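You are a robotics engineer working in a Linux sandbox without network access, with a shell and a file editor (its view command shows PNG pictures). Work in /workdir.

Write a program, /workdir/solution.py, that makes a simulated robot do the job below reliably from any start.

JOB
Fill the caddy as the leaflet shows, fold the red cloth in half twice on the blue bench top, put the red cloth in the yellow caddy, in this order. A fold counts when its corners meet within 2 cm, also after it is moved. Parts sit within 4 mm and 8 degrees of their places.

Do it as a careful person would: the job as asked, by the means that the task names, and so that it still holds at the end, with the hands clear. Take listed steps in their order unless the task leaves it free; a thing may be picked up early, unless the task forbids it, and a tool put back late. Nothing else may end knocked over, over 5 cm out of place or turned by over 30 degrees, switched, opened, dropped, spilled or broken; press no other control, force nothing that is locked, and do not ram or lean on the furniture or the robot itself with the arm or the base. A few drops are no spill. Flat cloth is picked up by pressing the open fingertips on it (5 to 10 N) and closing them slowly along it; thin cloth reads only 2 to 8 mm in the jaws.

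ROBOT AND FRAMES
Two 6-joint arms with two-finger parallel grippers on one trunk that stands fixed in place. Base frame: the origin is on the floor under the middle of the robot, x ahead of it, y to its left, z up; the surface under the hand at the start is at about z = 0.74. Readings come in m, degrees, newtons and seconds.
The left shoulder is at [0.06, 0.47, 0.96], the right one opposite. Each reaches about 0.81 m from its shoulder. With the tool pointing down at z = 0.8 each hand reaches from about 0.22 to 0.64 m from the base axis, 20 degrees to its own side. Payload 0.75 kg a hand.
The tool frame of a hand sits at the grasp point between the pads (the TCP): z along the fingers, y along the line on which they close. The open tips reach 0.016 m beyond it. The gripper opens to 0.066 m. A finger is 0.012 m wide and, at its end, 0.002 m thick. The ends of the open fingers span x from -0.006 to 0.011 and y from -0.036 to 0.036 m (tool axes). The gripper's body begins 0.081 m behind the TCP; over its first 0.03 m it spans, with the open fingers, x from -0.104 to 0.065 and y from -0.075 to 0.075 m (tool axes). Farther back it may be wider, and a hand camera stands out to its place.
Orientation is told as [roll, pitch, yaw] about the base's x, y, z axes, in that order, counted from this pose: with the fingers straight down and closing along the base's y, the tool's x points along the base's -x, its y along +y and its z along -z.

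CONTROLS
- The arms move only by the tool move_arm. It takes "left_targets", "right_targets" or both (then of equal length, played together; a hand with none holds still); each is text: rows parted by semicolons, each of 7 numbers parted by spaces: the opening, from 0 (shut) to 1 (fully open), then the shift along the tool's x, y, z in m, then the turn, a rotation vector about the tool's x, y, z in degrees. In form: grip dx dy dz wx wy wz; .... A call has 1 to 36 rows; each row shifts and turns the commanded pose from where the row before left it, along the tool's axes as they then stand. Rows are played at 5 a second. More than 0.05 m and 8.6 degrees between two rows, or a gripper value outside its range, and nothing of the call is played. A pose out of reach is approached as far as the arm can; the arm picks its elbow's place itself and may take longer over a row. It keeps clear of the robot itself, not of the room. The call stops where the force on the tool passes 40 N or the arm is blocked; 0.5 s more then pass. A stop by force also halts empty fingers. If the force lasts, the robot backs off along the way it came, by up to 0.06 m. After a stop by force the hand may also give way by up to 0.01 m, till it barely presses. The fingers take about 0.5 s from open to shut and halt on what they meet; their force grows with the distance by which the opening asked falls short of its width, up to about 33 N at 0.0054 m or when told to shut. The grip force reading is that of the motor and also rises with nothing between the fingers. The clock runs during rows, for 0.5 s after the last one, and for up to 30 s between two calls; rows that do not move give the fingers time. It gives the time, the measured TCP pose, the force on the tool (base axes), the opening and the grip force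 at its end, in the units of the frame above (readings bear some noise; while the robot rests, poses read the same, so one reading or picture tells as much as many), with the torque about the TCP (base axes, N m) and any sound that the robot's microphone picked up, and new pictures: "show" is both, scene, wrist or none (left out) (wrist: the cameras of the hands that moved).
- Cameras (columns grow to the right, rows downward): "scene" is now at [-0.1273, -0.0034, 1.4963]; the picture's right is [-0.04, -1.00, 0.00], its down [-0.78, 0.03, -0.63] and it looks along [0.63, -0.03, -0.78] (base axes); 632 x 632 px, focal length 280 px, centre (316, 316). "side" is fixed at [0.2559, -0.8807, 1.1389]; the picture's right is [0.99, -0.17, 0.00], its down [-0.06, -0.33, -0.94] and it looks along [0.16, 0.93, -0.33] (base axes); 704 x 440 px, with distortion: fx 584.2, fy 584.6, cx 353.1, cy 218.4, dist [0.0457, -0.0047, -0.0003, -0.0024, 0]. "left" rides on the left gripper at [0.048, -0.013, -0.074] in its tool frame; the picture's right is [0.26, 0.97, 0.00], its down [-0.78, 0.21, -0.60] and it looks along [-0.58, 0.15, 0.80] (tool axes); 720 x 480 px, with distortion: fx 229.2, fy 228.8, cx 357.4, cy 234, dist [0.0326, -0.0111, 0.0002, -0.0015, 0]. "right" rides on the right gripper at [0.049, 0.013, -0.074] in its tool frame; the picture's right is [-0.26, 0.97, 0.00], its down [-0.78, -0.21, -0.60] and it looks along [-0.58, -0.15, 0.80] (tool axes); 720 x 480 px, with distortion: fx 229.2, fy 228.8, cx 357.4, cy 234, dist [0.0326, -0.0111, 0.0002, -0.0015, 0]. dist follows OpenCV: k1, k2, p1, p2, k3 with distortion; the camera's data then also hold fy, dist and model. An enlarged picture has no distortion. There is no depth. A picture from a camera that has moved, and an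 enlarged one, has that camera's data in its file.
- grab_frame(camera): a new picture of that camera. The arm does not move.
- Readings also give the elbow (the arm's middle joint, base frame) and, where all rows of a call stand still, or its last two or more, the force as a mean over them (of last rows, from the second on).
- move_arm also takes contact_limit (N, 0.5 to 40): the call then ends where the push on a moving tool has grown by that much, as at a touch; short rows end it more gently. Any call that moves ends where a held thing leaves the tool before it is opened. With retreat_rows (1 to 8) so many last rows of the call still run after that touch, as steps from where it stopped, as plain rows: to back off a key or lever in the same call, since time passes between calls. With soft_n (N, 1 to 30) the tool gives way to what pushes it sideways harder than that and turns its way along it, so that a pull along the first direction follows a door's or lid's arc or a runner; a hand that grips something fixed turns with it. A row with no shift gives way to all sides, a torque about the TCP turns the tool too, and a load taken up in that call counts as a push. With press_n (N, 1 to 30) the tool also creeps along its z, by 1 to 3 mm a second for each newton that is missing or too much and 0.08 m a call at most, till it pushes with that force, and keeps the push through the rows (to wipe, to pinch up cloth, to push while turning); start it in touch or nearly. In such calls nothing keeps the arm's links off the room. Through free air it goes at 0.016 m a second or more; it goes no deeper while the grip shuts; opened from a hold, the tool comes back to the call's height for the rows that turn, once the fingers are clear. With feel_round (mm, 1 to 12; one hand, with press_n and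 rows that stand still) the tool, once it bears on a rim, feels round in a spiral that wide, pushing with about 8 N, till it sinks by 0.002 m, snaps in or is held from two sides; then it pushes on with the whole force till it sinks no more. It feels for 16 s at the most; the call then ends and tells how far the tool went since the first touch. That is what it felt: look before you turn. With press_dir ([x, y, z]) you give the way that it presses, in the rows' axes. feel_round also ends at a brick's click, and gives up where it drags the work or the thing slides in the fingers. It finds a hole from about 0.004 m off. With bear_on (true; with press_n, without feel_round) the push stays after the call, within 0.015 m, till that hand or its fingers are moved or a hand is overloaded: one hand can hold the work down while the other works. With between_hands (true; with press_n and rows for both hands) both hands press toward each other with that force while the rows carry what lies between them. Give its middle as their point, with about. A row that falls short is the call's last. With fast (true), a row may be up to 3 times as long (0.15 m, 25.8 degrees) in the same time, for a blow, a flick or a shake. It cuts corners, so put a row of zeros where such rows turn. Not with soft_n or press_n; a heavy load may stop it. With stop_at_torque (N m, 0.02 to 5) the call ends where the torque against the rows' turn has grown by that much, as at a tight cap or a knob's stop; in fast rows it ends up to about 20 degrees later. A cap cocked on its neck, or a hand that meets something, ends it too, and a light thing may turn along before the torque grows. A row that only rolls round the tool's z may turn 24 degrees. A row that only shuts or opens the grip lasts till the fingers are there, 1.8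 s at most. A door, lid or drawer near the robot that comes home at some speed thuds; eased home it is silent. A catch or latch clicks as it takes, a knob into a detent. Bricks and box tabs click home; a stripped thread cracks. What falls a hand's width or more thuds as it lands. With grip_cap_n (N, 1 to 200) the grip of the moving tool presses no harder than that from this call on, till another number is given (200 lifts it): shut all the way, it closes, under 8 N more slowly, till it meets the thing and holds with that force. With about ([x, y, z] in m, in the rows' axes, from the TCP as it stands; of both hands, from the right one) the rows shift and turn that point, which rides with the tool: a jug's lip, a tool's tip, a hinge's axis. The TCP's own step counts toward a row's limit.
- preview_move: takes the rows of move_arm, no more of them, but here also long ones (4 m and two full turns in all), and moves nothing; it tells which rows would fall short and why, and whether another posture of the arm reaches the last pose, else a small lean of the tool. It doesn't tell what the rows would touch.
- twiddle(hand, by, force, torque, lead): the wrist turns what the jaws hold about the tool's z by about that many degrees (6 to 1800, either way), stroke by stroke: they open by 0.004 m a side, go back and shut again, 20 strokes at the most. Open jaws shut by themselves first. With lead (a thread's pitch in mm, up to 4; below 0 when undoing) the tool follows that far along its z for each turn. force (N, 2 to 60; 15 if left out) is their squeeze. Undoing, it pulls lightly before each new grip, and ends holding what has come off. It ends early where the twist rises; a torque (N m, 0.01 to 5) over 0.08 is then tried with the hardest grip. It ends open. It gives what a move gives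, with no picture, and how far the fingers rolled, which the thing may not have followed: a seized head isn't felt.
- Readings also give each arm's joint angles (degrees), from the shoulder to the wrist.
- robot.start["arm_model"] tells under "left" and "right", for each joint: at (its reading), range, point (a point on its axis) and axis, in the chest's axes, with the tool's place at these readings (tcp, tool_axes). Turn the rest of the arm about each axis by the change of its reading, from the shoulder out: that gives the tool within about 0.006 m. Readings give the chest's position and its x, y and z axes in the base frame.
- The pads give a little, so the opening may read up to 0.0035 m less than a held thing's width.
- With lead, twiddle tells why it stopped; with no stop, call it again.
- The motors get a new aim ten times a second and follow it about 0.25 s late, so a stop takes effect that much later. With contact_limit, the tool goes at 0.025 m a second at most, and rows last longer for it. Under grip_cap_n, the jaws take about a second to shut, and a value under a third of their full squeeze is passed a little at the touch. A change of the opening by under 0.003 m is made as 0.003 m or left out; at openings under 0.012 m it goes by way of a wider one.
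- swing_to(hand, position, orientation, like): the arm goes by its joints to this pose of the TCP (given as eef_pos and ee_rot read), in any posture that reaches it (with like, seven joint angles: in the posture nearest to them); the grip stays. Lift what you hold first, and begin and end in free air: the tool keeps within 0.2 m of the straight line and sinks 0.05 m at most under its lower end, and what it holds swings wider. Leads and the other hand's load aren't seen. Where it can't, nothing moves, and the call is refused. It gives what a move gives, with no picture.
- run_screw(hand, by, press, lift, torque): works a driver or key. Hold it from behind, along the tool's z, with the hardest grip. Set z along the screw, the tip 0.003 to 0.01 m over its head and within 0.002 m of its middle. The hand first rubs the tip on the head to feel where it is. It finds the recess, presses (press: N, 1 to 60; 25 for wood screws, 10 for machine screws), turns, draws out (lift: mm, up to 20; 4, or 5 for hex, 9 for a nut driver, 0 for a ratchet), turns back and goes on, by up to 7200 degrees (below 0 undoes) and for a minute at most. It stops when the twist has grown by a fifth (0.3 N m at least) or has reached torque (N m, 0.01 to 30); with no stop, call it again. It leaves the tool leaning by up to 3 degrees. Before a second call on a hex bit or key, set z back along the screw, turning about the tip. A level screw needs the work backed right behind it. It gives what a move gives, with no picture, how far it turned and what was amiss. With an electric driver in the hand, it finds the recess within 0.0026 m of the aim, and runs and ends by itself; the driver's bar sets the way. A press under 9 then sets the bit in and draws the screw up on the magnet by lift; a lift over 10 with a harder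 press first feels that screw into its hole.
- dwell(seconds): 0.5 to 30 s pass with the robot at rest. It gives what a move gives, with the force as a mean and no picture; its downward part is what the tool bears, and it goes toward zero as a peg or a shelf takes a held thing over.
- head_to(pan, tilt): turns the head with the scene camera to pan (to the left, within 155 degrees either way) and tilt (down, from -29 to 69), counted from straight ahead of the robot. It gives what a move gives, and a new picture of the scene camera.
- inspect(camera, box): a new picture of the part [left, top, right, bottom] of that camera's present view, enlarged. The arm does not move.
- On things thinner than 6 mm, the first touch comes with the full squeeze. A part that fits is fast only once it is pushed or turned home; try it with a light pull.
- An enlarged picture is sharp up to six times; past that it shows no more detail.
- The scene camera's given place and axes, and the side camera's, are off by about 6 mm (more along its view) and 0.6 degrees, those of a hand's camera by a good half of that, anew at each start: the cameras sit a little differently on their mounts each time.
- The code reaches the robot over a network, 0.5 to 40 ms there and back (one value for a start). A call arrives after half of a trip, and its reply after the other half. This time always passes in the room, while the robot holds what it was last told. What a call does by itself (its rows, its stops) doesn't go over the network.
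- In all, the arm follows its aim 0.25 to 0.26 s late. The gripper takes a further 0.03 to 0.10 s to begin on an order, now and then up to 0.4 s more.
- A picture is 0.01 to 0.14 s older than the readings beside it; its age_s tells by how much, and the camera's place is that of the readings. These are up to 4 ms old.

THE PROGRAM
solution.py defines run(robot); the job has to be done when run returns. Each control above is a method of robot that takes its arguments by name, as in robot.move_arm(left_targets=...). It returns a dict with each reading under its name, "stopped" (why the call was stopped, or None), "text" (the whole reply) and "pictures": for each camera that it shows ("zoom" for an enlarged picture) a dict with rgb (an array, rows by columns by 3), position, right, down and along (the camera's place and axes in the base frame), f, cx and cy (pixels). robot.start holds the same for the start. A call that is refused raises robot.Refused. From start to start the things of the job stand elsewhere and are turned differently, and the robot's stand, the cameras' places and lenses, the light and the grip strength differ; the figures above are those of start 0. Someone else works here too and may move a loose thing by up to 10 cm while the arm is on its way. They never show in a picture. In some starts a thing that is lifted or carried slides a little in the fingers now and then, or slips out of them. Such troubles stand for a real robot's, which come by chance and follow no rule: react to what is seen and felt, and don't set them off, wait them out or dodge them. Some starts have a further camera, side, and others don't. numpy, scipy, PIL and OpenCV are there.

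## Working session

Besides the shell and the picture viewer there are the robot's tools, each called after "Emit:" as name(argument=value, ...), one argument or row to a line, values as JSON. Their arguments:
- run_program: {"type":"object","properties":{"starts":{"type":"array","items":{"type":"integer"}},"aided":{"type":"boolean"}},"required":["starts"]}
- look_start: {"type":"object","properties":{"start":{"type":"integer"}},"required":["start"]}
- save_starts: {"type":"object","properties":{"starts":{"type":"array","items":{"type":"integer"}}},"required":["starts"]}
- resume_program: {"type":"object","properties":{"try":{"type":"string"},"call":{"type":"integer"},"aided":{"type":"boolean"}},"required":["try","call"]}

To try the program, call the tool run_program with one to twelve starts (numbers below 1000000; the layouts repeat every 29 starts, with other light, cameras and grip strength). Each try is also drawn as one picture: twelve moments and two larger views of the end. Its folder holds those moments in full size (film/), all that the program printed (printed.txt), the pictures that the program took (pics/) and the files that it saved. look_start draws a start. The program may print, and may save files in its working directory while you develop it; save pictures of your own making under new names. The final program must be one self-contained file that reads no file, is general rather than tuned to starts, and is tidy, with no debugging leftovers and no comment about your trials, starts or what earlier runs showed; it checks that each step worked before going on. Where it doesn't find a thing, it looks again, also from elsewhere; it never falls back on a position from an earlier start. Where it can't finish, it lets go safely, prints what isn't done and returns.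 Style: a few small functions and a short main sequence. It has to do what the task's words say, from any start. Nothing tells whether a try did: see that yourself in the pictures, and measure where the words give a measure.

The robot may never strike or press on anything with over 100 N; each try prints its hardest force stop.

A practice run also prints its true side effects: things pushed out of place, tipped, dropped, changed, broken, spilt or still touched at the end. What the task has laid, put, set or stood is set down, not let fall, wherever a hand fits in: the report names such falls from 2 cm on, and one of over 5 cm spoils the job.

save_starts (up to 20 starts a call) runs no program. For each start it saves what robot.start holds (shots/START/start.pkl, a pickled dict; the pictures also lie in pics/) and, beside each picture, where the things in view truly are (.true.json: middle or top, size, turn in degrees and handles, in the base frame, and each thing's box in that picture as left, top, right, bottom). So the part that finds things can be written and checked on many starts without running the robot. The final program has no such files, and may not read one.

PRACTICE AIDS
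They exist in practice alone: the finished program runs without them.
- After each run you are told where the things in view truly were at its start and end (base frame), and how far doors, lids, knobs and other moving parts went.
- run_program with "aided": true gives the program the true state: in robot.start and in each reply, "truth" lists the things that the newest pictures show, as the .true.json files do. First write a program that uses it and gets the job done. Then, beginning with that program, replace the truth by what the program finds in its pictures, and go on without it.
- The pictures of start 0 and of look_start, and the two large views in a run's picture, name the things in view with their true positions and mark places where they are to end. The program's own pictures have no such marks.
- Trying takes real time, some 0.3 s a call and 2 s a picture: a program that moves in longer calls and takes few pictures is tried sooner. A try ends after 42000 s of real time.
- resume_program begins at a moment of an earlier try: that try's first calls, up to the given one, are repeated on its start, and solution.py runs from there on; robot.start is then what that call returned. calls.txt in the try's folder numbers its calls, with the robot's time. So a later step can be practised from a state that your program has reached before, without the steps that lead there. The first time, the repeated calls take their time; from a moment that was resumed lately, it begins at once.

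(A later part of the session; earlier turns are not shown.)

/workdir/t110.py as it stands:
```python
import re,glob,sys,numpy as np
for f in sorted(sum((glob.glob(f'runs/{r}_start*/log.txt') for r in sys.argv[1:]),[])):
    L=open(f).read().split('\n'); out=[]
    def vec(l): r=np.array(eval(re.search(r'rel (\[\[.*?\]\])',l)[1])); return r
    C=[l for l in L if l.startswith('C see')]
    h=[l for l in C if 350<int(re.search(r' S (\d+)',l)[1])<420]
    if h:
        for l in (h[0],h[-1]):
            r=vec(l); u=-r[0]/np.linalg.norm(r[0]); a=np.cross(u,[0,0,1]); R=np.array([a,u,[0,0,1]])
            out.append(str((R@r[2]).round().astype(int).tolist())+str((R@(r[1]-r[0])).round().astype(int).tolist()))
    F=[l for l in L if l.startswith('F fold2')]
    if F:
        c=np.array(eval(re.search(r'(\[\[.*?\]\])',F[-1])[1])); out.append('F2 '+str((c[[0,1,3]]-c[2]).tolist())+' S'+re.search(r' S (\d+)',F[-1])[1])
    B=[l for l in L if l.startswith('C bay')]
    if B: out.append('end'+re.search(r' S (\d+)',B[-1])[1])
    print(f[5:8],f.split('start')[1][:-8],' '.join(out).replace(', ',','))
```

Emit:
run_program(
  starts=[381,383,384,385,386,389,391,393,396,397,399,405],
  aided=true,
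)

```text
start 381: the program ran to its end; ended at 1057 s after 853 calls; force stops 0; side effects: none; picture: runs/164_start381/film.png
truly, at the start (base frame, m): red capped bottle middle [0.252, -0.052, 0.782], turned -31.0 degrees; green capped bottle middle [0.256, 0.159, 0.782], turned 145.0 degrees; blue capped bottle middle [0.381, -0.259, 0.782], turned -142.0 degrees; purple capped bottle middle [0.441, 0.159, 0.782], turned 21.0 degrees; small spirit bottle middle [0.338, 0.136, 0.785], turned -162.0 degrees; thermometer case middle [0.622, 0.222, 0.807], turned -84.0 degrees; black labelling marker middle [0.617, 0.27, 0.807], turned -84.0 degrees; red cloth middle [0.404, 0.432, 0.741], its own corners [[0.226, 0.61, 0.741], [0.275, 0.23, 0.742], [0.573, 0.26, 0.741], [0.523, 0.638, 0.741]], 100% lying open; blue bench top top [0.56, 0.305, 0.74], turned -90.0 degrees; yellow caddy top [0.468, -0.044, 0.745], turned -177.0 degrees; yellow caddy middle [0.44, -0.045, 0.757], turned -177.0 degrees; pen stand middle [0.62, 0.246, 0.755], turned -84.0 degrees; leaflet middle [0.776, 0.413, 0.873], turned -86.0 degrees
truly, at the end (base frame, m): red capped bottle middle [0.365, 0.083, 0.787], turned -45.0 degrees; green capped bottle middle [0.361, 0.036, 0.787], turned 116.0 degrees; blue capped bottle middle [0.356, -0.011, 0.787], turned -136.0 degrees; purple capped bottle middle [0.35, -0.057, 0.787], turned -61.0 degrees; small spirit bottle middle [0.347, -0.095, 0.789], turned -171.0 degrees; thermometer case middle [0.362, -0.127, 0.807], turned -152.0 degrees; black labelling marker middle [0.327, -0.123, 0.808], turned -152.0 degrees; red cloth middle [0.476, -0.019, 0.753], its own corners [[0.546, -0.106, 0.751], [0.542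, -0.109, 0.746], [0.544, -0.116, 0.748], [0.542, -0.099, 0.749]], 28% lying open; blue bench top top [0.56, 0.305, 0.74], turned -90.0 degrees; yellow caddy top [0.482, -0.029, 0.745], turned 174.0 degrees; blue cool pack middle [0.31, -0.705, 0.748], turned -6.0 degrees

start 383: the program ran to its end; ended at 733 s after 653 calls; force stops 0; side effects: none; picture: runs/164_start383/film.png
truly, at the start (base frame, m): red capped bottle middle [0.347, -0.332, 0.782], turned 48.0 degrees; green capped bottle middle [0.399, -0.254, 0.782], turned -22.0 degrees; blue capped bottle middle [0.354, -0.482, 0.782], turned -89.0 degrees; purple capped bottle middle [0.318, -0.593, 0.782], turned -29.0 degrees; small spirit bottle middle [0.311, -0.209, 0.785], turned -120.0 degrees; thermometer case middle [0.661, -0.174, 0.807], turned -106.0 degrees; black labelling marker middle [0.674, -0.128, 0.807], turned -106.0 degrees; red cloth middle [0.455, 0.02, 0.741], its own corners [[0.285, 0.205, 0.741], [0.318, -0.176, 0.742], [0.616, -0.159, 0.741], [0.583, 0.221, 0.741]], 100% lying open; blue bench top top [0.61, -0.095, 0.74], turned -90.0 degrees; yellow caddy top [0.574, -0.518, 0.745], turned 119.0 degrees; yellow caddy middle [0.56, -0.494, 0.757], turned 119.0 degrees; pen stand middle [0.667, -0.151, 0.755], turned -106.0 degrees
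truly, at the end (base frame, m): red capped bottle middle [0.618, -0.357, 0.787], turned 14.0 degrees; green capped bottle middle [0.575, -0.377, 0.787], turned -54.0 degrees; blue capped bottle middle [0.532, -0.395, 0.787], turned -117.0 degrees; purple capped bottle middle [0.489, -0.415, 0.787], turned 8.0 degrees; small spirit bottle middle [0.455, -0.43, 0.789], turned -164.0 degrees; thermometer case middle [0.435, -0.46, 0.807], turned 173.0 degrees; black labelling marker middle [0.421, -0.427, 0.807], turned -177.0 degrees; red cloth middle [0.583, -0.506, 0.754], its own corners [[0.532, -0.61, 0.751], [0.55, -0.609, 0.746], [0.537, -0.612, 0.747], [0.54, -0.6, 0.749]], 26% lying open; blue bench top top [0.61, -0.095, 0.74], turned -90.0 degrees; yellow caddy top [0.58, -0.514, 0.745], turned 115.0 degrees

start 384: the program ran to its end; ended at 731 s after 625 calls; force stops 0; side effects: none; picture: runs/164_start384/film.png
truly, at the start (base frame, m): red capped bottle middle [0.364, -0.163, 0.782], turned 6.0 degrees; green capped bottle middle [0.26, -0.416, 0.782], turned 12.0 degrees; blue capped bottle middle [0.33, -0.567, 0.782], turned -50.0 degrees; purple capped bottle middle [0.254, -0.259, 0.782], turned 51.0 degrees; small spirit bottle middle [0.254, -0.187, 0.785], turned 55.0 degrees; thermometer case middle [0.611, -0.166, 0.807], turned -107.0 degrees; black labelling marker middle [0.625, -0.12, 0.807], turned -107.0 degrees; red cloth middle [0.384, 0.06, 0.741], its own corners [[0.226, 0.256, 0.741], [0.234, -0.127, 0.742], [0.533, -0.13, 0.741], [0.525, 0.252, 0.741]], 100% lying open; blue bench top top [0.56, -0.045, 0.74], turned -90.0 degrees; yellow caddy top [0.455, -0.322, 0.745], turned -90.0 degrees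; yellow caddy middle [0.455, -0.35, 0.757], turned -90.0 degrees; pen stand middle [0.618, -0.143, 0.755], turned -107.0 degrees; leaflet middle [0.754, 0.155, 0.873], turned -92.0 degrees
truly, at the end (base frame, m): red capped bottle middle [0.362, -0.45, 0.787], turned -38.0 degrees; green capped bottle middle [0.408, -0.448, 0.787], turned -28.0 degrees; blue capped bottle middle [0.457, -0.447, 0.787], turned -44.0 degrees; purple capped bottle middle [0.504, -0.446, 0.787], turned -11.0 degrees; small spirit bottle middle [0.54, -0.446, 0.789], turned -38.0 degrees; thermometer case middle [0.57, -0.426, 0.807], turned -145.0 degrees; black labelling marker middle [0.571, -0.461, 0.807], turned -97.0 degrees; red cloth middle [0.44, -0.325, 0.759], its own corners [[0.365, -0.418, 0.763], [0.531, -0.26, 0.746], [0.543, -0.264, 0.746], [0.55, -0.288, 0.746]], 27% lying open; blue bench top top [0.56, -0.045, 0.74], turned -90.0 degrees; yellow caddy top [0.458, -0.319, 0.745], turned -89.0 degrees; yellow caddy middle [0.459, -0.347, 0.757], turned -89.0 degrees

start 385: the program ran to its end; ended at 822 s after 686 calls; force stops 0; side effects: none; picture: runs/164_start385/film.png
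truly, at the start (base frame, m): red capped bottle middle [0.301, -0.214, 0.782], turned -134.0 degrees; green capped bottle middle [0.348, 0.022, 0.782], turned -23.0 degrees; blue capped bottle middle [0.331, -0.366, 0.782], turned 43.0 degrees; purple capped bottle middle [0.292, -0.295, 0.782], turned -166.0 degrees; small spirit bottle middle [0.321, -0.09, 0.785], turned 96.0 degrees; thermometer case middle [0.649, 0.074, 0.807], turned -92.0 degrees; black labelling marker middle [0.65, 0.122, 0.807], turned -92.0 degrees; red cloth middle [0.459, 0.298, 0.741], its own corners [[0.291, 0.485, 0.741], [0.32, 0.103, 0.742], [0.618, 0.117, 0.741], [0.589, 0.498, 0.741]], 100% lying open; blue bench top top [0.61, 0.155, 0.74], turned -90.0 degrees; yellow caddy top [0.575, -0.189, 0.745], turned -130.0 degrees; yellow caddy middle [0.557, -0.21, 0.757], turned -130.0 degrees; pen stand middle [0.65, 0.098, 0.755], turned -92.0 degrees
truly, at the end (base frame, m): red capped bottle middle [0.417, -0.222, 0.787], turned -156.0 degrees; green capped bottle middle [0.453, -0.252, 0.787], turned -45.0 degrees; blue capped bottle middle [0.49, -0.282, 0.787], turned 54.0 degrees; purple capped bottle middle [0.526, -0.312, 0.787], turned 179.0 degrees; small spirit bottle middle [0.554, -0.336, 0.789], turned 69.0 degrees; thermometer case middle [0.589, -0.341, 0.807], turned -119.0 degrees; black labelling marker middle [0.566, -0.367, 0.808], turned -163.0 degrees; red cloth middle [0.587, -0.187, 0.753], its own corners [[0.694, -0.172, 0.752], [0.691, -0.177, 0.746], [0.702, -0.173, 0.748], [0.698, -0.175, 0.75]], 27% lying open; blue bench top top [0.61, 0.155, 0.74], turned -90.0 degrees; yellow caddy top [0.575, -0.186, 0.745], turned -130.0 degrees; blue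 cool pack middle [0.36, -0.855, 0.748], turned -6.0 degrees

start 386: the program ran to its end; ended at 787 s after 680 calls; force stops 0; side effects: none; picture: runs/164_start386/film.png
truly, at the start (base frame, m): red capped bottle middle [0.308, -0.341, 0.782], turned 22.0 degrees; green capped bottle middle [0.327, -0.115, 0.782], turned 60.0 degrees; blue capped bottle middle [0.295, -0.469, 0.782], turned -121.0 degrees; purple capped bottle middle [0.396, -0.117, 0.782], turned -16.0 degrees; small spirit bottle middle [0.231, -0.137, 0.785], turned 102.0 degrees; thermometer case middle [0.635, -0.163, 0.807], turned -106.0 degrees; black labelling marker middle [0.648, -0.117, 0.807], turned -106.0 degrees; red cloth middle [0.41, 0.104, 0.741], its own corners [[0.246, 0.295, 0.741], [0.266, -0.088, 0.742], [0.565, -0.081, 0.741], [0.545, 0.301, 0.741]], 100% lying open; blue bench top top [0.56, 0.005, 0.74], turned -90.0 degrees; yellow caddy top [0.524, -0.359, 0.745], turned 179.0 degrees; yellow caddy middle [0.496, -0.358, 0.757], turned 179.0 degrees; pen stand middle [0.642, -0.14, 0.755], turned -106.0 degrees; leaflet middle [0.767, 0.151, 0.873], turned -87.0 degrees
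truly, at the end (base frame, m): red capped bottle middle [0.404, -0.222, 0.787], turned -1.0 degrees; green capped bottle middle [0.394, -0.268, 0.787], turned 33.0 degrees; blue capped bottle middle [0.387, -0.316, 0.787], turned -124.0 degrees; purple capped bottle middle [0.377, -0.361, 0.787], turned -60.0 degrees; small spirit bottle middle [0.37, -0.396, 0.789], turned 37.0 degrees; thermometer case middle [0.382, -0.431, 0.807], turned -111.0 degrees; black labelling marker middle [0.348, -0.423, 0.807], turned -157.0 degrees; red cloth middle [0.511, -0.342, 0.751], its own corners [[0.574, -0.432, 0.751], [0.568, -0.432, 0.746], [0.569, -0.445, 0.746], [0.571, -0.436, 0.751]], 27% lying open; blue bench top top [0.56, 0.005, 0.74], turned -90.0 degrees; yellow caddy top [0.511, -0.343, 0.745], turned 170.0 degrees

start 389: the program ran to its end; ended at 733 s after 649 calls; force stops 0; side effects: none; picture: runs/164_start389/film.png
truly, at the start (base frame, m): red capped bottle middle [0.269, -0.446, 0.782], turned -63.0 degrees; green capped bottle middle [0.274, -0.356, 0.782], turned -107.0 degrees; blue capped bottle middle [0.263, -0.554, 0.782], turned -49.0 degrees; purple capped bottle middle [0.42, -0.227, 0.782], turned 9.0 degrees; small spirit bottle middle [0.35, -0.222, 0.785], turned 122.0 degrees; thermometer case middle [0.643, -0.229, 0.807], turned -94.0 degrees; black labelling marker middle [0.646, -0.181, 0.807], turned -94.0 degrees; red cloth middle [0.415, 0.072, 0.741], its own corners [[0.259, 0.269, 0.741], [0.263, -0.113, 0.742], [0.562, -0.119, 0.741], [0.558, 0.263, 0.741]], 100% lying open; blue bench top top [0.56, -0.095, 0.74], turned -90.0 degrees; yellow caddy top [0.467, -0.477, 0.745], turned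 75.0 degrees; yellow caddy middle [0.474, -0.45, 0.757], turned 75.0 degrees; leaflet middle [0.682, 0.089, 0.873], turned -89.0 degrees
truly, at the end (base frame, m): red capped bottle middle [0.604, -0.397, 0.787], turned -42.0 degrees; green capped bottle middle [0.559, -0.382, 0.787], turned -90.0 degrees; blue capped bottle middle [0.514, -0.366, 0.787], turned 26.0 degrees; purple capped bottle middle [0.469, -0.351, 0.787], turned 5.0 degrees; small spirit bottle middle [0.434, -0.341, 0.789], turned 106.0 degrees; thermometer case middle [0.4, -0.348, 0.807], turned -97.0 degrees; black labelling marker middle [0.411, -0.315, 0.807], turned -142.0 degrees; red cloth middle [0.481, -0.491, 0.753], its own corners [[0.375, -0.534, 0.752], [0.388, -0.545, 0.746], [0.375, -0.539, 0.747], [0.386, -0.535, 0.75]], 26% lying open; blue bench top top [0.56, -0.095, 0.74], turned -90.0 degrees; yellow caddy top [0.469, -0.487, 0.745], turned 72.0 degrees; yellow caddy middle [0.478, -0.46, 0.757], turned 72.0 degrees

start 391: the program ran to its end; ended at 694 s after 624 calls; force stops 0; side effects: none; picture: runs/164_start391/film.png
truly, at the start (base frame, m): red capped bottle middle [0.285, -0.339, 0.782], turned -99.0 degrees; green capped bottle middle [0.22, -0.378, 0.782], turned 176.0 degrees; blue capped bottle middle [0.285, -0.238, 0.782], turned -159.0 degrees; purple capped bottle middle [0.408, -0.484, 0.782], turned 85.0 degrees; small spirit bottle middle [0.252, -0.16, 0.785], turned 67.0 degrees; thermometer case middle [0.606, -0.09, 0.807], turned -92.0 degrees; black labelling marker middle [0.608, -0.042, 0.807], turned -92.0 degrees; red cloth middle [0.387, 0.146, 0.741], its own corners [[0.242, 0.352, 0.741],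 [0.225, -0.031, 0.742], [0.523, -0.053, 0.741], [0.54, 0.328, 0.741]], 100% lying open; blue bench top top [0.56, 0.005, 0.74], turned -90.0 degrees; yellow caddy top [0.455, -0.272, 0.745], turned -90.0 degrees; yellow caddy middle [0.455, -0.3, 0.757], turned -90.0 degrees; pen stand middle [0.607, -0.066, 0.755], turned -92.0 degrees
truly, at the end (base frame, m): red capped bottle middle [0.361, -0.4, 0.787], turned -123.0 degrees; green capped bottle middle [0.407, -0.399, 0.787], turned 155.0 degrees; blue capped bottle middle [0.454, -0.399, 0.787], turned 162.0 degrees; purple capped bottle middle [0.501, -0.397, 0.787], turned 95.0 degrees; small spirit bottle middle [0.537, -0.397, 0.789], turned -27.0 degrees; thermometer case middle [0.568, -0.379, 0.807], turned -133.0 degrees; black labelling marker middle [0.569, -0.413, 0.808], turned -100.0 degrees; red cloth middle [0.463, -0.266, 0.752], its own corners [[0.537, -0.177, 0.751], [0.538, -0.187, 0.746], [0.545, -0.186, 0.748], [0.534, -0.185, 0.75]], 26% lying open; blue bench top top [0.56, 0.005, 0.74], turned -90.0 degrees; yellow caddy top [0.457, -0.27, 0.745], turned -89.0 degrees

start 393: the program ran to its end; ended at 751 s after 658 calls; force stops 0; side effects: none; picture: runs/164_start393/film.png
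truly, at the start (base frame, m): red capped bottle middle [0.245, -0.377, 0.782], turned -179.0 degrees; green capped bottle middle [0.29, -0.186, 0.782], turned -55.0 degrees; blue capped bottle middle [0.268, -0.467, 0.782], turned 67.0 degrees; purple capped bottle middle [0.285, -0.256, 0.782], turned -70.0 degrees; small spirit bottle middle [0.296, -0.33, 0.785], turned 51.0 degrees; thermometer case middle [0.594, -0.124, 0.807], turned -88.0 degrees; black labelling marker middle [0.593, -0.076, 0.807], turned -88.0 degrees; red cloth middle [0.383, 0.118, 0.741], its own corners [[0.239, 0.324, 0.741], [0.221, -0.058, 0.742], [0.518, -0.081, 0.741], [0.537, 0.3, 0.741]], 100% lying open; blue bench top top [0.56, 0.005, 0.74], turned -90.0 degrees; yellow caddy top [0.521, -0.32, 0.745], turned -121.0 degrees; yellow caddy middle [0.507, -0.344, 0.757], turned -121.0 degrees; pen stand middle [0.593, -0.1, 0.755], turned -88.0 degrees
truly, at the end (base frame, m): red capped bottle middle [0.383, -0.382, 0.787], turned 177.0 degrees; green capped bottle middle [0.423, -0.403, 0.787], turned -92.0 degrees; blue capped bottle middle [0.465, -0.427, 0.787], turned 99.0 degrees; purple capped bottle middle [0.507, -0.45, 0.787], turned -93.0 degrees; small spirit bottle middle [0.539, -0.467, 0.789], turned 61.0 degrees; thermometer case middle [0.574, -0.466, 0.807], turned -152.0 degrees; black labelling marker middle [0.557, -0.497, 0.807], turned -130.0 degrees; red cloth middle [0.524, -0.308, 0.751], its own corners [[0.638, -0.291, 0.751], [0.628, -0.292, 0.746], [0.639, -0.292, 0.748], [0.635, -0.293, 0.749]], 28% lying open; blue bench top top [0.56, 0.005, 0.74], turned -90.0 degrees; yellow caddy top [0.531, -0.316, 0.745], turned -119.0 degrees

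start 396: the program ran to its end; ended at 809 s after 686 calls; force stops 0; side effects: none; picture: runs/164_start396/film.png
truly, at the start (base frame, m): red capped bottle middle [0.289, -0.35, 0.782], turned 91.0 degrees; green capped bottle middle [0.371, -0.133, 0.782], turned 115.0 degrees; blue capped bottle middle [0.24, -0.276, 0.782], turned -91.0 degrees; purple capped bottle middle [0.265, -0.432, 0.782], turned -9.0 degrees; small spirit bottle middle [0.232, -0.227, 0.785], turned -100.0 degrees; thermometer case middle [0.604, -0.099, 0.807], turned -100.0 degrees; black labelling marker middle [0.612, -0.052, 0.807], turned -100.0 degrees; red cloth middle [0.418, 0.088, 0.741], its own corners [[0.254, 0.279, 0.741], [0.274, -0.103, 0.742], [0.573, -0.097, 0.741], [0.553, 0.285, 0.741]], 100% lying open; blue bench top top [0.56, 0.005, 0.74], turned -90.0 degrees; yellow caddy top [0.509, -0.32, 0.745], turned -172.0 degrees; yellow caddy middle [0.481, -0.324, 0.757], turned -172.0 degrees; pen stand middle [0.608, -0.076, 0.755], turned -100.0 degrees; leaflet middle [0.769, 0.062, 0.873], turned -94.0 degrees
truly, at the end (base frame, m): red capped bottle middle [0.373, -0.221, 0.787], turned 114.0 degrees; green capped bottle middle [0.377, -0.269, 0.787], turned 86.0 degrees; blue capped bottle middle [0.38, -0.315, 0.787], turned -129.0 degrees; purple capped bottle middle [0.384, -0.362, 0.787], turned -25.0 degrees; small spirit bottle middle [0.387, -0.4, 0.789], turned -156.0 degrees; thermometer case middle [0.408, -0.428, 0.807], turned -97.0 degrees; black labelling marker middle [0.373, -0.432, 0.807], turned -140.0 degrees; red cloth middle [0.51, -0.298, 0.753], its own corners [[0.591, -0.379, 0.756], [0.586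, -0.369, 0.746], [0.592, -0.374, 0.748], [0.586, -0.378, 0.75]], 25% lying open; blue bench top top [0.56, 0.005, 0.74], turned -90.0 degrees; yellow caddy top [0.509, -0.309, 0.745], turned -175.0 degrees

start 397: the program ran to its end; ended at 850 s after 714 calls; force stops 0; side effects: none; picture: runs/164_start397/film.png
truly, at the start (base frame, m): red capped bottle middle [0.25, -0.37, 0.782], turned -162.0 degrees; green capped bottle middle [0.357, -0.086, 0.782], turned -113.0 degrees; blue capped bottle middle [0.317, -0.362, 0.782], turned -67.0 degrees; purple capped bottle middle [0.346, -0.226, 0.782], turned -123.0 degrees; small spirit bottle middle [0.342, -0.148, 0.785], turned -35.0 degrees; thermometer case middle [0.61, -0.069, 0.807], turned -84.0 degrees; black labelling marker middle [0.606, -0.021, 0.807], turned -84.0 degrees; red cloth middle [0.397, 0.171, 0.741], its own corners [[0.242, 0.369, 0.741], [0.245, -0.014, 0.742], [0.543, -0.021, 0.741], [0.541, 0.361, 0.741]], 100% lying open; blue bench top top [0.56, 0.055, 0.74], turned -90.0 degrees; yellow caddy top [0.567, -0.257, 0.745], turned 178.0 degrees; yellow caddy middle [0.539, -0.256, 0.757], turned 178.0 degrees; pen stand middle [0.608, -0.045, 0.755], turned -84.0 degrees
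truly, at the end (base frame, m): red capped bottle middle [0.475, -0.135, 0.787], turned -160.0 degrees; green capped bottle middle [0.469, -0.181, 0.787], turned -132.0 degrees; blue capped bottle middle [0.461, -0.227, 0.787], turned -62.0 degrees; purple capped bottle middle [0.453, -0.274, 0.787], turned -141.0 degrees; small spirit bottle middle [0.447, -0.31, 0.789], turned -69.0 degrees; thermometer case middle [0.46, -0.343, 0.807], turned -87.0 degrees; black labelling marker middle [0.425, -0.337, 0.808], turned -135.0 degrees; red cloth middle [0.583, -0.255, 0.755], its own corners [[0.655, -0.343, 0.752], [0.646, -0.337, 0.746], [0.648, -0.346, 0.748], [0.65, -0.34, 0.75]], 25% lying open; blue bench top top [0.56, 0.055, 0.74], turned -90.0 degrees; yellow caddy top [0.586, -0.253, 0.745], turned 171.0 degrees

start 399: the program ran to its end; ended at 810 s after 715 calls; force stops 0; side effects: none; picture: runs/164_start399/film.png
truly, at the start (base frame, m): red capped bottle middle [0.297, -0.306, 0.782], turned -107.0 degrees; green capped bottle middle [0.274, -0.135, 0.782], turned -90.0 degrees; blue capped bottle middle [0.319, -0.209, 0.782], turned -173.0 degrees; purple capped bottle middle [0.34, -0.522, 0.782], turned 178.0 degrees; small spirit bottle middle [0.29, -0.4, 0.785], turned 161.0 degrees; thermometer case middle [0.663, -0.127, 0.807], turned -81.0 degrees; black labelling marker middle [0.655, -0.08, 0.807], turned -81.0 degrees; red cloth middle [0.388, 0.114, 0.741], its own corners [[0.209, 0.29, 0.741], [0.261, -0.089, 0.742], [0.558, -0.057, 0.741], [0.506, 0.321, 0.741]], 100% lying open; blue bench top top [0.56, 0.005, 0.74], turned -90.0 degrees; yellow caddy top [0.554, -0.321, 0.745], turned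 172.0 degrees; yellow caddy middle [0.526, -0.317, 0.757], turned 172.0 degrees; pen stand middle [0.659, -0.104, 0.755], turned -81.0 degrees; leaflet middle [0.727, 0.201, 0.873], turned -99.0 degrees
truly, at the end (base frame, m): red capped bottle middle [0.482, -0.194, 0.787], turned -120.0 degrees; green capped bottle middle [0.468, -0.237, 0.787], turned -120.0 degrees; blue capped bottle middle [0.456, -0.282, 0.787], turned 170.0 degrees; purple capped bottle middle [0.44, -0.327, 0.787], turned -156.0 degrees; small spirit bottle middle [0.43, -0.363, 0.789], turned 149.0 degrees; thermometer case middle [0.438, -0.398, 0.807], turned -96.0 degrees; black labelling marker middle [0.404, -0.387, 0.808], turned -141.0 degrees; red cloth middle [0.581, -0.338, 0.751], its own corners [[0.632, -0.435, 0.752], [0.63, -0.431, 0.746], [0.636, -0.442, 0.748], [0.637, -0.438, 0.75]], 28% lying open; blue bench top top [0.56, 0.005, 0.74], turned -90.0 degrees; yellow caddy top [0.576, -0.325, 0.745], turned 163.0 degrees

start 405: the program ran to its end; ended at 746 s after 642 calls; force stops 0; side effects: none; picture: runs/164_start405/film.png
truly, at the start (base frame, m): red capped bottle middle [0.336, -0.406, 0.782], turned -97.0 degrees; green capped bottle middle [0.446, -0.541, 0.782], turned -136.0 degrees; blue capped bottle middle [0.352, -0.307, 0.782], turned -153.0 degrees; purple capped bottle middle [0.453, -0.121, 0.782], turned -34.0 degrees; small spirit bottle middle [0.337, -0.247, 0.785], turned 89.0 degrees; thermometer case middle [0.589, -0.17, 0.807], turned -99.0 degrees; black labelling marker middle [0.596, -0.122, 0.807], turned -99.0 degrees; red cloth middle [0.419, 0.154, 0.741], its own corners [[0.247, 0.337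, 0.741], [0.284, -0.044, 0.742], [0.582, -0.024, 0.741], [0.545, 0.356, 0.741]], 100% lying open; blue bench top top [0.56, 0.005, 0.74], turned -90.0 degrees; yellow caddy top [0.593, -0.339, 0.745], turned -178.0 degrees; yellow caddy middle [0.565, -0.34, 0.757], turned -178.0 degrees; pen stand middle [0.593, -0.146, 0.755], turned -99.0 degrees; leaflet middle [0.758, 0.078, 0.873], turned -88.0 degrees
truly, at the end (base frame, m): red capped bottle middle [0.482, -0.241, 0.787], turned -75.0 degrees; green capped bottle middle [0.479, -0.288, 0.787], turned -137.0 degrees; blue capped bottle middle [0.475, -0.335, 0.787], turned 179.0 degrees; purple capped bottle middle [0.471, -0.383, 0.787], turned -69.0 degrees; small spirit bottle middle [0.469, -0.421, 0.789], turned 48.0 degrees; thermometer case middle [0.485, -0.452, 0.807], turned -127.0 degrees; black labelling marker middle [0.449, -0.449, 0.807], turned -128.0 degrees; red cloth middle [0.604, -0.358, 0.753], its own corners [[0.682, -0.444, 0.751], [0.685, -0.425, 0.746], [0.683, -0.438, 0.747], [0.677, -0.436, 0.749]], 27% lying open; blue bench top top [0.56, 0.005, 0.74], turned -90.0 degrees; yellow caddy top [0.603, -0.349, 0.745], turned 176.0 degrees
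```

```bash
cd /workdir; python3 sm.py 164 | sed -E 's/\{[^}]*\}//g'; python3 t110.py 164; python3 t121.py 164 | head -10; python3 t128.py 164 164; sed -n '/^SAVE fold1/,/^SAVE fold /p' runs/164_start384/log.txt | grep -v "^C see\|^  seen\|^sight\|^slid" | cut -c1-170
```

```text
381 L4 ~pu0  <ped in row 6 (left hand): the held thing left > <thermometer is no longer there> ~th1 ~ma0 FILL@453 1h  Q5/3 f1:10/12 d[1,8] f2:15 5h turn:14 prepat:15 in:15 bay:15 3h bay:17 The job is done.
383 L6 %gr+ ~ma1 FILL@335   Q6/2 f1:11/11 d[-5,-6] f2:18 1h turn:17 prepat:17 in:20 bay:20 2h bay:19 The job is done.
384 L7 FILL@312  Q0/8 f1:11/10 d[-10,-3] f2:24 2h turn:24 prepat:228 in:233 bay:233 2h bay:236 The job is done.
385 L8 %re+ ~th2 ~ma1 %ma+ FILL@379 Q-9/-5 f1:8/15 d[1,2] f2:15 2h turn:15 prepat:12 in:12 bay:12 3h bay:12 The job is done.
386 L9 %gr+ %re+ ~ma1 FILL@345  Q-6/4 f1:12/14 d[0,0] f2:14 4h turn:14 prepat:12 in:12 bay:12 2h bay:15 The job is done.
389 L12 %th- %th- %th+ FILL@389  Q-7/2 f1:12/11 d[-7,-3] f2:18 1h turn:19 prepat:20 in:18 bay:18 1h bay:18 The job is done.
391 L14 %re+ ~ma2 FILL@327  Q-5/-6 f1:11/9 d[0,2] f2:9 1h turn:9 prepat:10 in:11 bay:11 2h bay:12 The job is done.
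393 L16 FILL@316  Q2/3 f1:10/12 d[1,-2] f2:12 2h turn:12 prepat:15 in:11 bay:11 2h bay:11 The job is done.
396 L19 %re+ ~ma1 FILL@370  Q-2/5 f1:9/12 d[-2,-5] f2:22 2h turn:21 prepat:19 in:17 bay:17 3h bay:15 The job is done.
397 L20 %sp+ %th- ~ma1 FILL@396  Q-12/-3 f1:9/14 d[5,0] f2:15 3h turn:14 prepat:14 in:15 bay:15 3h bay:12 The job is done.
399 L22 ~th2 ~ma1 FILL@362  Q0/5 f1:13/17 d[0,1] f2:17 3h turn:17 prepat:13 in:13 bay:13 2h bay:13 The job is done.
405 L28 FILL@313   Q0/2 f1:12/11 d[-6,-2] f2:15 2h turn:12 prepat:15 in:21 bay:21 3h bay:20 The job is done.
164 381 [-2,-10,2][9,-8,2] [1,-7,11][9,-8,2] F2 [[4,1,5],[5,4,3],[7,-10,2]] S15 end17
164 383 [-1,-11,2][1,-11,1] [0,-7,11][1,-11,1] F2 [[-6,-16,5],[-5,-6,3],[0,-11,1]] S18 end19
164 384 [-2,-11,2][3,-10,1] [-1,-4,15][2,-10,1] F2 [[-14,-19,1],[-4,3,3],[1,-9,1]] S24 end236
164 385 [2,-8,1][13,-7,1] [2,-4,12][13,-7,2] F2 [[6,-2,5],[9,-2,4],[13,-7,1]] S15 end12
164 386 [5,-11,1][10,-9,2] [5,-6,12][11,-9,2] F2 [[4,-6,5],[6,-4,4],[10,-9,2]] S14 end15
164 389 [-1,-12,2][0,-11,1] [-1,-3,20][1,-12,1] F2 [[-9,-15,7],[-7,-6,3],[-2,-14,1]] S18 end18
164 391 [-4,-10,2][1,-9,1] [-4,-6,12][1,-9,1] F2 [[2,-4,5],[0,-1,3],[1,-9,2]] S9 end12
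164 393 [-1,-10,2][8,-9,2] [-1,-6,11][9,-8,2] F2 [[5,-9,7],[5,-4,3],[9,-8,2]] S12 end11
164 396 [-2,-9,2][9,-7,2] [-3,-5,10][9,-8,2] F2 [[4,-4,21],[2,-10,4],[10,-5,2]] S22 end15
164 397 [-3,-8,2][11,-7,2] [-2,-5,10][9,-7,2] F2 [[11,-4,9],[8,-2,4],[9,-7,2]] S15 end12
164 399 [8,-10,1][13,-9,2] [7,-6,11][14,-9,2] F2 [[3,-5,4],[11,-4,4],[13,-10,2]] S17 end13
164 405 [-1,-12,2][1,-11,1] [-2,-3,19][-1,-11,1] F2 [[-5,-12,8],[-6,-4,4],[1,-11,1]] S15 end20
F2 [ 0.4 -7.9  6.8  0.   0.   0.   6.  -9.2  1.6  2.  -3.   3.5] sd [6.9 6.  4.7 0.  0.  0.  5.2 2.2 0.5 6.  3.7 0.5] 16.1
edge [ 2.2 -9.8 10.9  0.   0.   0.   6.8 -7.9 -1.5  1.6 -6.5  7.8] sd [5.8 4.8 4.9 0.  0.  0.  5.1 2.1 1.6 6.7 3.6 3.5] 17.5
shut [ 0.5 -6.8 10.3  0.   0.   0.   4.5 -7.2  7.5  1.2 -3.1  6.5] sd [9.4 6.2 4.2 0.  0.  0.  4.5 2.6 1.4 6.5 3.5 3.2] 17.0
in [-8.   7.6  7.1  0.   0.   0.   4.6 -8.2  1.7 -1.3 -4.7  3.3] sd [39.6 51.8  4.5  0.   0.   0.   4.8  3.2  0.5 10.5  6.1  0.8] 33.2
delta sd [34.9 54.8  6.6  0.   0.   0.   1.5  2.   0.3  6.9  6.   0.8]
164_start383 [[-6, -16, 5], [0, -11, 1], [-5, -6, 3]] [[-7, -18, 5], [-2, -12, 1], [-12, -5, 3]] 20.0
164_start384 [[-14, -19, 1], [1, -9, 1], [-4, 3, 3]] [[-138, 178, 21], [-3, -10, 1], [-29, -16, 1]] 232.0
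164_start389 [[-9, -15, 7], [-2, -14, 1], [-7, -6, 3]] [[-5, -16, 7], [0, -13, 1], [-8, -5, 4]] 18.0
164_start405 [[-5, -12, 8], [1, -11, 1], [-6, -4, 4]] [[-1, -20, 5], [0, -14, 1], [-6, -12, 3]] 21.0
now (np.float64(0.27827788750810617), array([16.1, 33.2]))
name brink drawn_x drawn_y clipped seen tab offx offy dx dy dx0 dy0 shy shz rel e0 e3
164/391 633 0 0 0 2 26 -1 2 0 2 2 0 0 2 2 -19 -7
164/397 678 0 0 0 0 24 -1 0 5 0 6 0 3 4 0 -17 -7
164/393 631 0 1 0 1 21 -1 1 0 -2 2 -4 2 5 2 -12 -1
164/383 528 0 1 1 -4 23 -1 5 -6 -6 -4 -10 -2 3 1 -16 -5
164/405 623 -1 1 2 -11 17 -1 1 -6 -2 -5 -4 3 5 4 -27 -8
164/385 783 0 1 0 -4 19 -1 -1 1 2 2 2 3 7 0 -13 -1
164/399 630 0 4 3 -6 26 -1 4 0 0 2 -4 2 4 2 -17 -6
164/386 629 0 4 3 -2 24 -1 3 0 0 1 -4 3 6 4 -17 -5
164/381 925 2 6 3 -5 12 -3 7 1 8 4 0 -2 3 -14 -19 -8
164/389 530 0 18 17 13 30 1 21 -7 -4 -8 -24 0 5 3 -28 -8
164/396 624 4 18 17 17 37 -5 19 -2 -4 3 -24 1 3 2 -16 -6
164/384 566 6 32 28 24 44 -5 31 -10 -4 -4 -34 0 3 6 -23 -8
SAVE fold1 388.4
brink 0.5662
felt [-0. -1.] [2, 2, -2] [-2.7, -2.9, 12.2]
felt [-1. -0.] [-1, 2, 0] [6.1, 16.6, -8.6]
edge [  16.2 -208.1    1. ] 0.39
F edge [[-4, 1, 1], [-6, -10, 3], [-8, -381, 1], [-5, -391, 2]] d [1, 382] S 392 0.0655
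felt [-0. -1.] [-4, 2, -4] [2.6, -1.8, 4.8]
felt [-0. -1.] [-5, 1, -3] [0.6, -0.9, 8.3]
felt [-0. -1.] [-2, 0, -1] [2.9, -1.2, 5.6]
edge [ 2.5  2.  -0.5] 0.39
F edge [[-5, -9, -23], [-6, -12, -8], [-8, -382, 1], [-6, -392, 2]] d [2, 376] S 384 0.0655
align [-4, 0, 0]
align [2, 0, 0]
under l t 454.3 [0.398 0.565 0.749] [ 3.1  1.   2.   0.1 -0.7 -0.6] F [-1.3, -1.2, -5.7] gap 0.0659 0.0
shut l t 457.4 [0.395 0.58  0.763] [ 0.4  0.1  3.4  0.2 -0.1 -0. ] F [-1.9, -2.9, -3.1] gap 0.0029 25.9
F shut [[-15, 3, 21], [-13, 0, 44], [-2, -350, 1], [0, -359, 2]] d [-13, 356] S 363 0.0029
  tool [[-44, 23, -31], [-57, -244, 201], [-59, -251, 206], [-46, 7, -48]] 0.0029 25.9
apex 0.0025
switch [-1.5  1.4 -1.7 -0.   0.1 -0. ]
offset [-5, 31, 0]
drift [4, 28, 0] [-1, 58, 0] 0.39
F mid [[-14, -334, 82], [-13, -361, 69], [-2, -351, 1], [0, -360, 2]] d [-12, 8] S 85 0.0025
drift [4, 28, 0] [-1, 58, 0] 0.39
drift [4, 28, 0] [-1, 58, 0] 0.39
drift [4, 28, 0] [-1, 56, 0] 0.39
drift [4, 28, 0] [-1, 55, 0] 0.39
laid l t 468.3 [0.391 0.287 0.766] [ 0.  -0.4 -0.8  0.2  0.2 -0.1] F [-8.0, 8.1, 4.5] gap 0.0029 25.8
F laid [[-13, -319, 48], [-13, -344, 34], [-5, -358, 1], [-3, -367, 2]] d [-9, 31] S 67 0.0029
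F fold2 [[-21, -371, 2], [-11, -349, 4], [-7, -352, 1], [-6, -361, 2]] d [-10, -3] S 24 0.0259
SAVE fold 477.1
```

```bash
cd /workdir && cat mont.py rq.py src/x_resume.py; grep -n " 45[0-9]\.\| 44[0-9]\." runs/164_start384/calls.txt | cut -c1-150; ls runs/164_start384/pics | grep png | tr '\n' ' ' | cut -c1200-2400
```

```text
# mont.py RUNDIR from to [cols] : montage of the zoom pictures
import sys,glob,cv2,numpy as np,os
d,a,b=sys.argv[1],int(sys.argv[2]),int(sys.argv[3]); cols=int(sys.argv[4]) if len(sys.argv)>4 else 4
fs=[f for f in sorted(glob.glob(f'runs/{d}/pics/*.png')) if a<=int(os.path.basename(f).split('_')[0])<=b and 'scene' not in f]
W=1600//cols; ims=[]
for f in fs:
    im=cv2.imread(f); s=W/max(im.shape[:2]); im=cv2.resize(im,None,fx=s,fy=s,interpolation=cv2.INTER_AREA)
    o=np.zeros((W,W,3),np.uint8); o[:im.shape[0],:im.shape[1]]=im[:W,:W]; cv2.putText(o,os.path.basename(f)[:-4],(4,18),0,.6,(0,255,0),2); ims.append(o)
while len(ims)%cols: ims.append(np.zeros((W,W,3),np.uint8))
cv2.imwrite(sys.argv[5] if len(sys.argv)>5 else 'mont.png',np.vstack([np.hstack(ims[i:i+cols]) for i in range(0,len(ims),cols)]))
# rq.py 'do' run:save[:V] ... : write the queue and tell the calls to resume from
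import sys,os,glob
jobs=[]
for spec in sys.argv[2:]:
    name,save,*v=spec.split(':',2)
    t=[float(l.split()[2]) for l in open(f'runs/{name}/log.txt') if l.startswith(f'SAVE {save} ')][0]
    c=[l.split()[0] for l in open(f'runs/{name}/calls.txt') if l[0].isdigit() and 'swing_to' in l and abs(float(l.split()[1])-t)<.11]
    print(name,'call',c[-1]); jobs.append((name,dict(file=save,do=sys.argv[1],V=eval('dict(%s)'%''.join(v)))))
open('queue.txt','w').write(repr(jobs))
for f in glob.glob('q/*'): os.remove(f)
_run=run
def run(robot):
    if robot.start['time_s']<1: return _run(robot)
    cell,kw=again(robot)
    for a in cell.arms: a.grip=1
    V.update(kw.get('V',{}))
    try: exec(kw['do'])
    except Exception:
        import traceback; print(traceback.format_exc()[-600:])
413:413 440.6 s move_arm
414:414 440.7 s inspect
415:415 442.3 s move_arm
416:416 443.4 s move_arm
417:417 445.5 s swing_to
418:418 446.7 s move_arm
419:419 447.6 s move_arm
420:420 447.7 s inspect
421:421 449.3 s move_arm
422:422 451.6 s move_arm
423:423 452.8 s move_arm
424:424 453.6 s move_arm
425:425 454.3 s move_arm
426:426 456.5 s move_arm
427:427 457.4 s move_arm
428:428 457.4 s inspect
429:429 457.5 s inspect
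.png 387_zoom.png 395_zoom.png 397_zoom.png 403_scene.png 404_zoom.png 406_scene.png 407_zoom.png 408_scene.png 409_zoom.png 426_scene.png 427_zoom.png 430_left.png 448_scene.png 449_zoom.png 453_zoom.png 459_zoom.png 467_zoom.png 468_zoom.png 472_zoom.png 474_zoom.png 476_zoom.png 478_zoom.png 480_zoom.png 482_zoom.png 486_zoom.png 487_scene.png 488_zoom.png 490_scene.png 491_zoom.png 494_right.png 507_scene.png 508_zoom.png 511_right.png 521_scene.png 522_zoom.png 525_left.png 526_zoom.png 528_zoom.png 530_zoom.png 532_zoom.png 534_scene.png 535_zoom.png 538_left.png 547_scene.png 548_zoom.png 549_scene.png 550_zoom.png 570_scene.png 571_zoom.png 574_left.png 582_scene.png 583_zoom.png 587_zoom.png 596_zoom.png 598_zoom.png 599_scene.png 600_zoom.png 602_zoom.png 604_zoom.png 607_zoom.png 611_zoom.png 615_zoom.png 616_scene.png 617_zoom.png 619_scene.png 620_zoom.png 623_right.png 634_scene.png 635_zoom.png 638_right.png 647_scene.png 648_zoom.png 650_zoom.png 651_zoom.png 652_zoom.png 653_zoom.png 654_zoom.png 655_zoom.png 656_zoom.png 657_zoom.png 658_zoom.png 659_zoom.png 660_zoom.png 661_zoom.png 662_zoom.png 663_zoom.png 664_scene.png 665_zoom.png 
```

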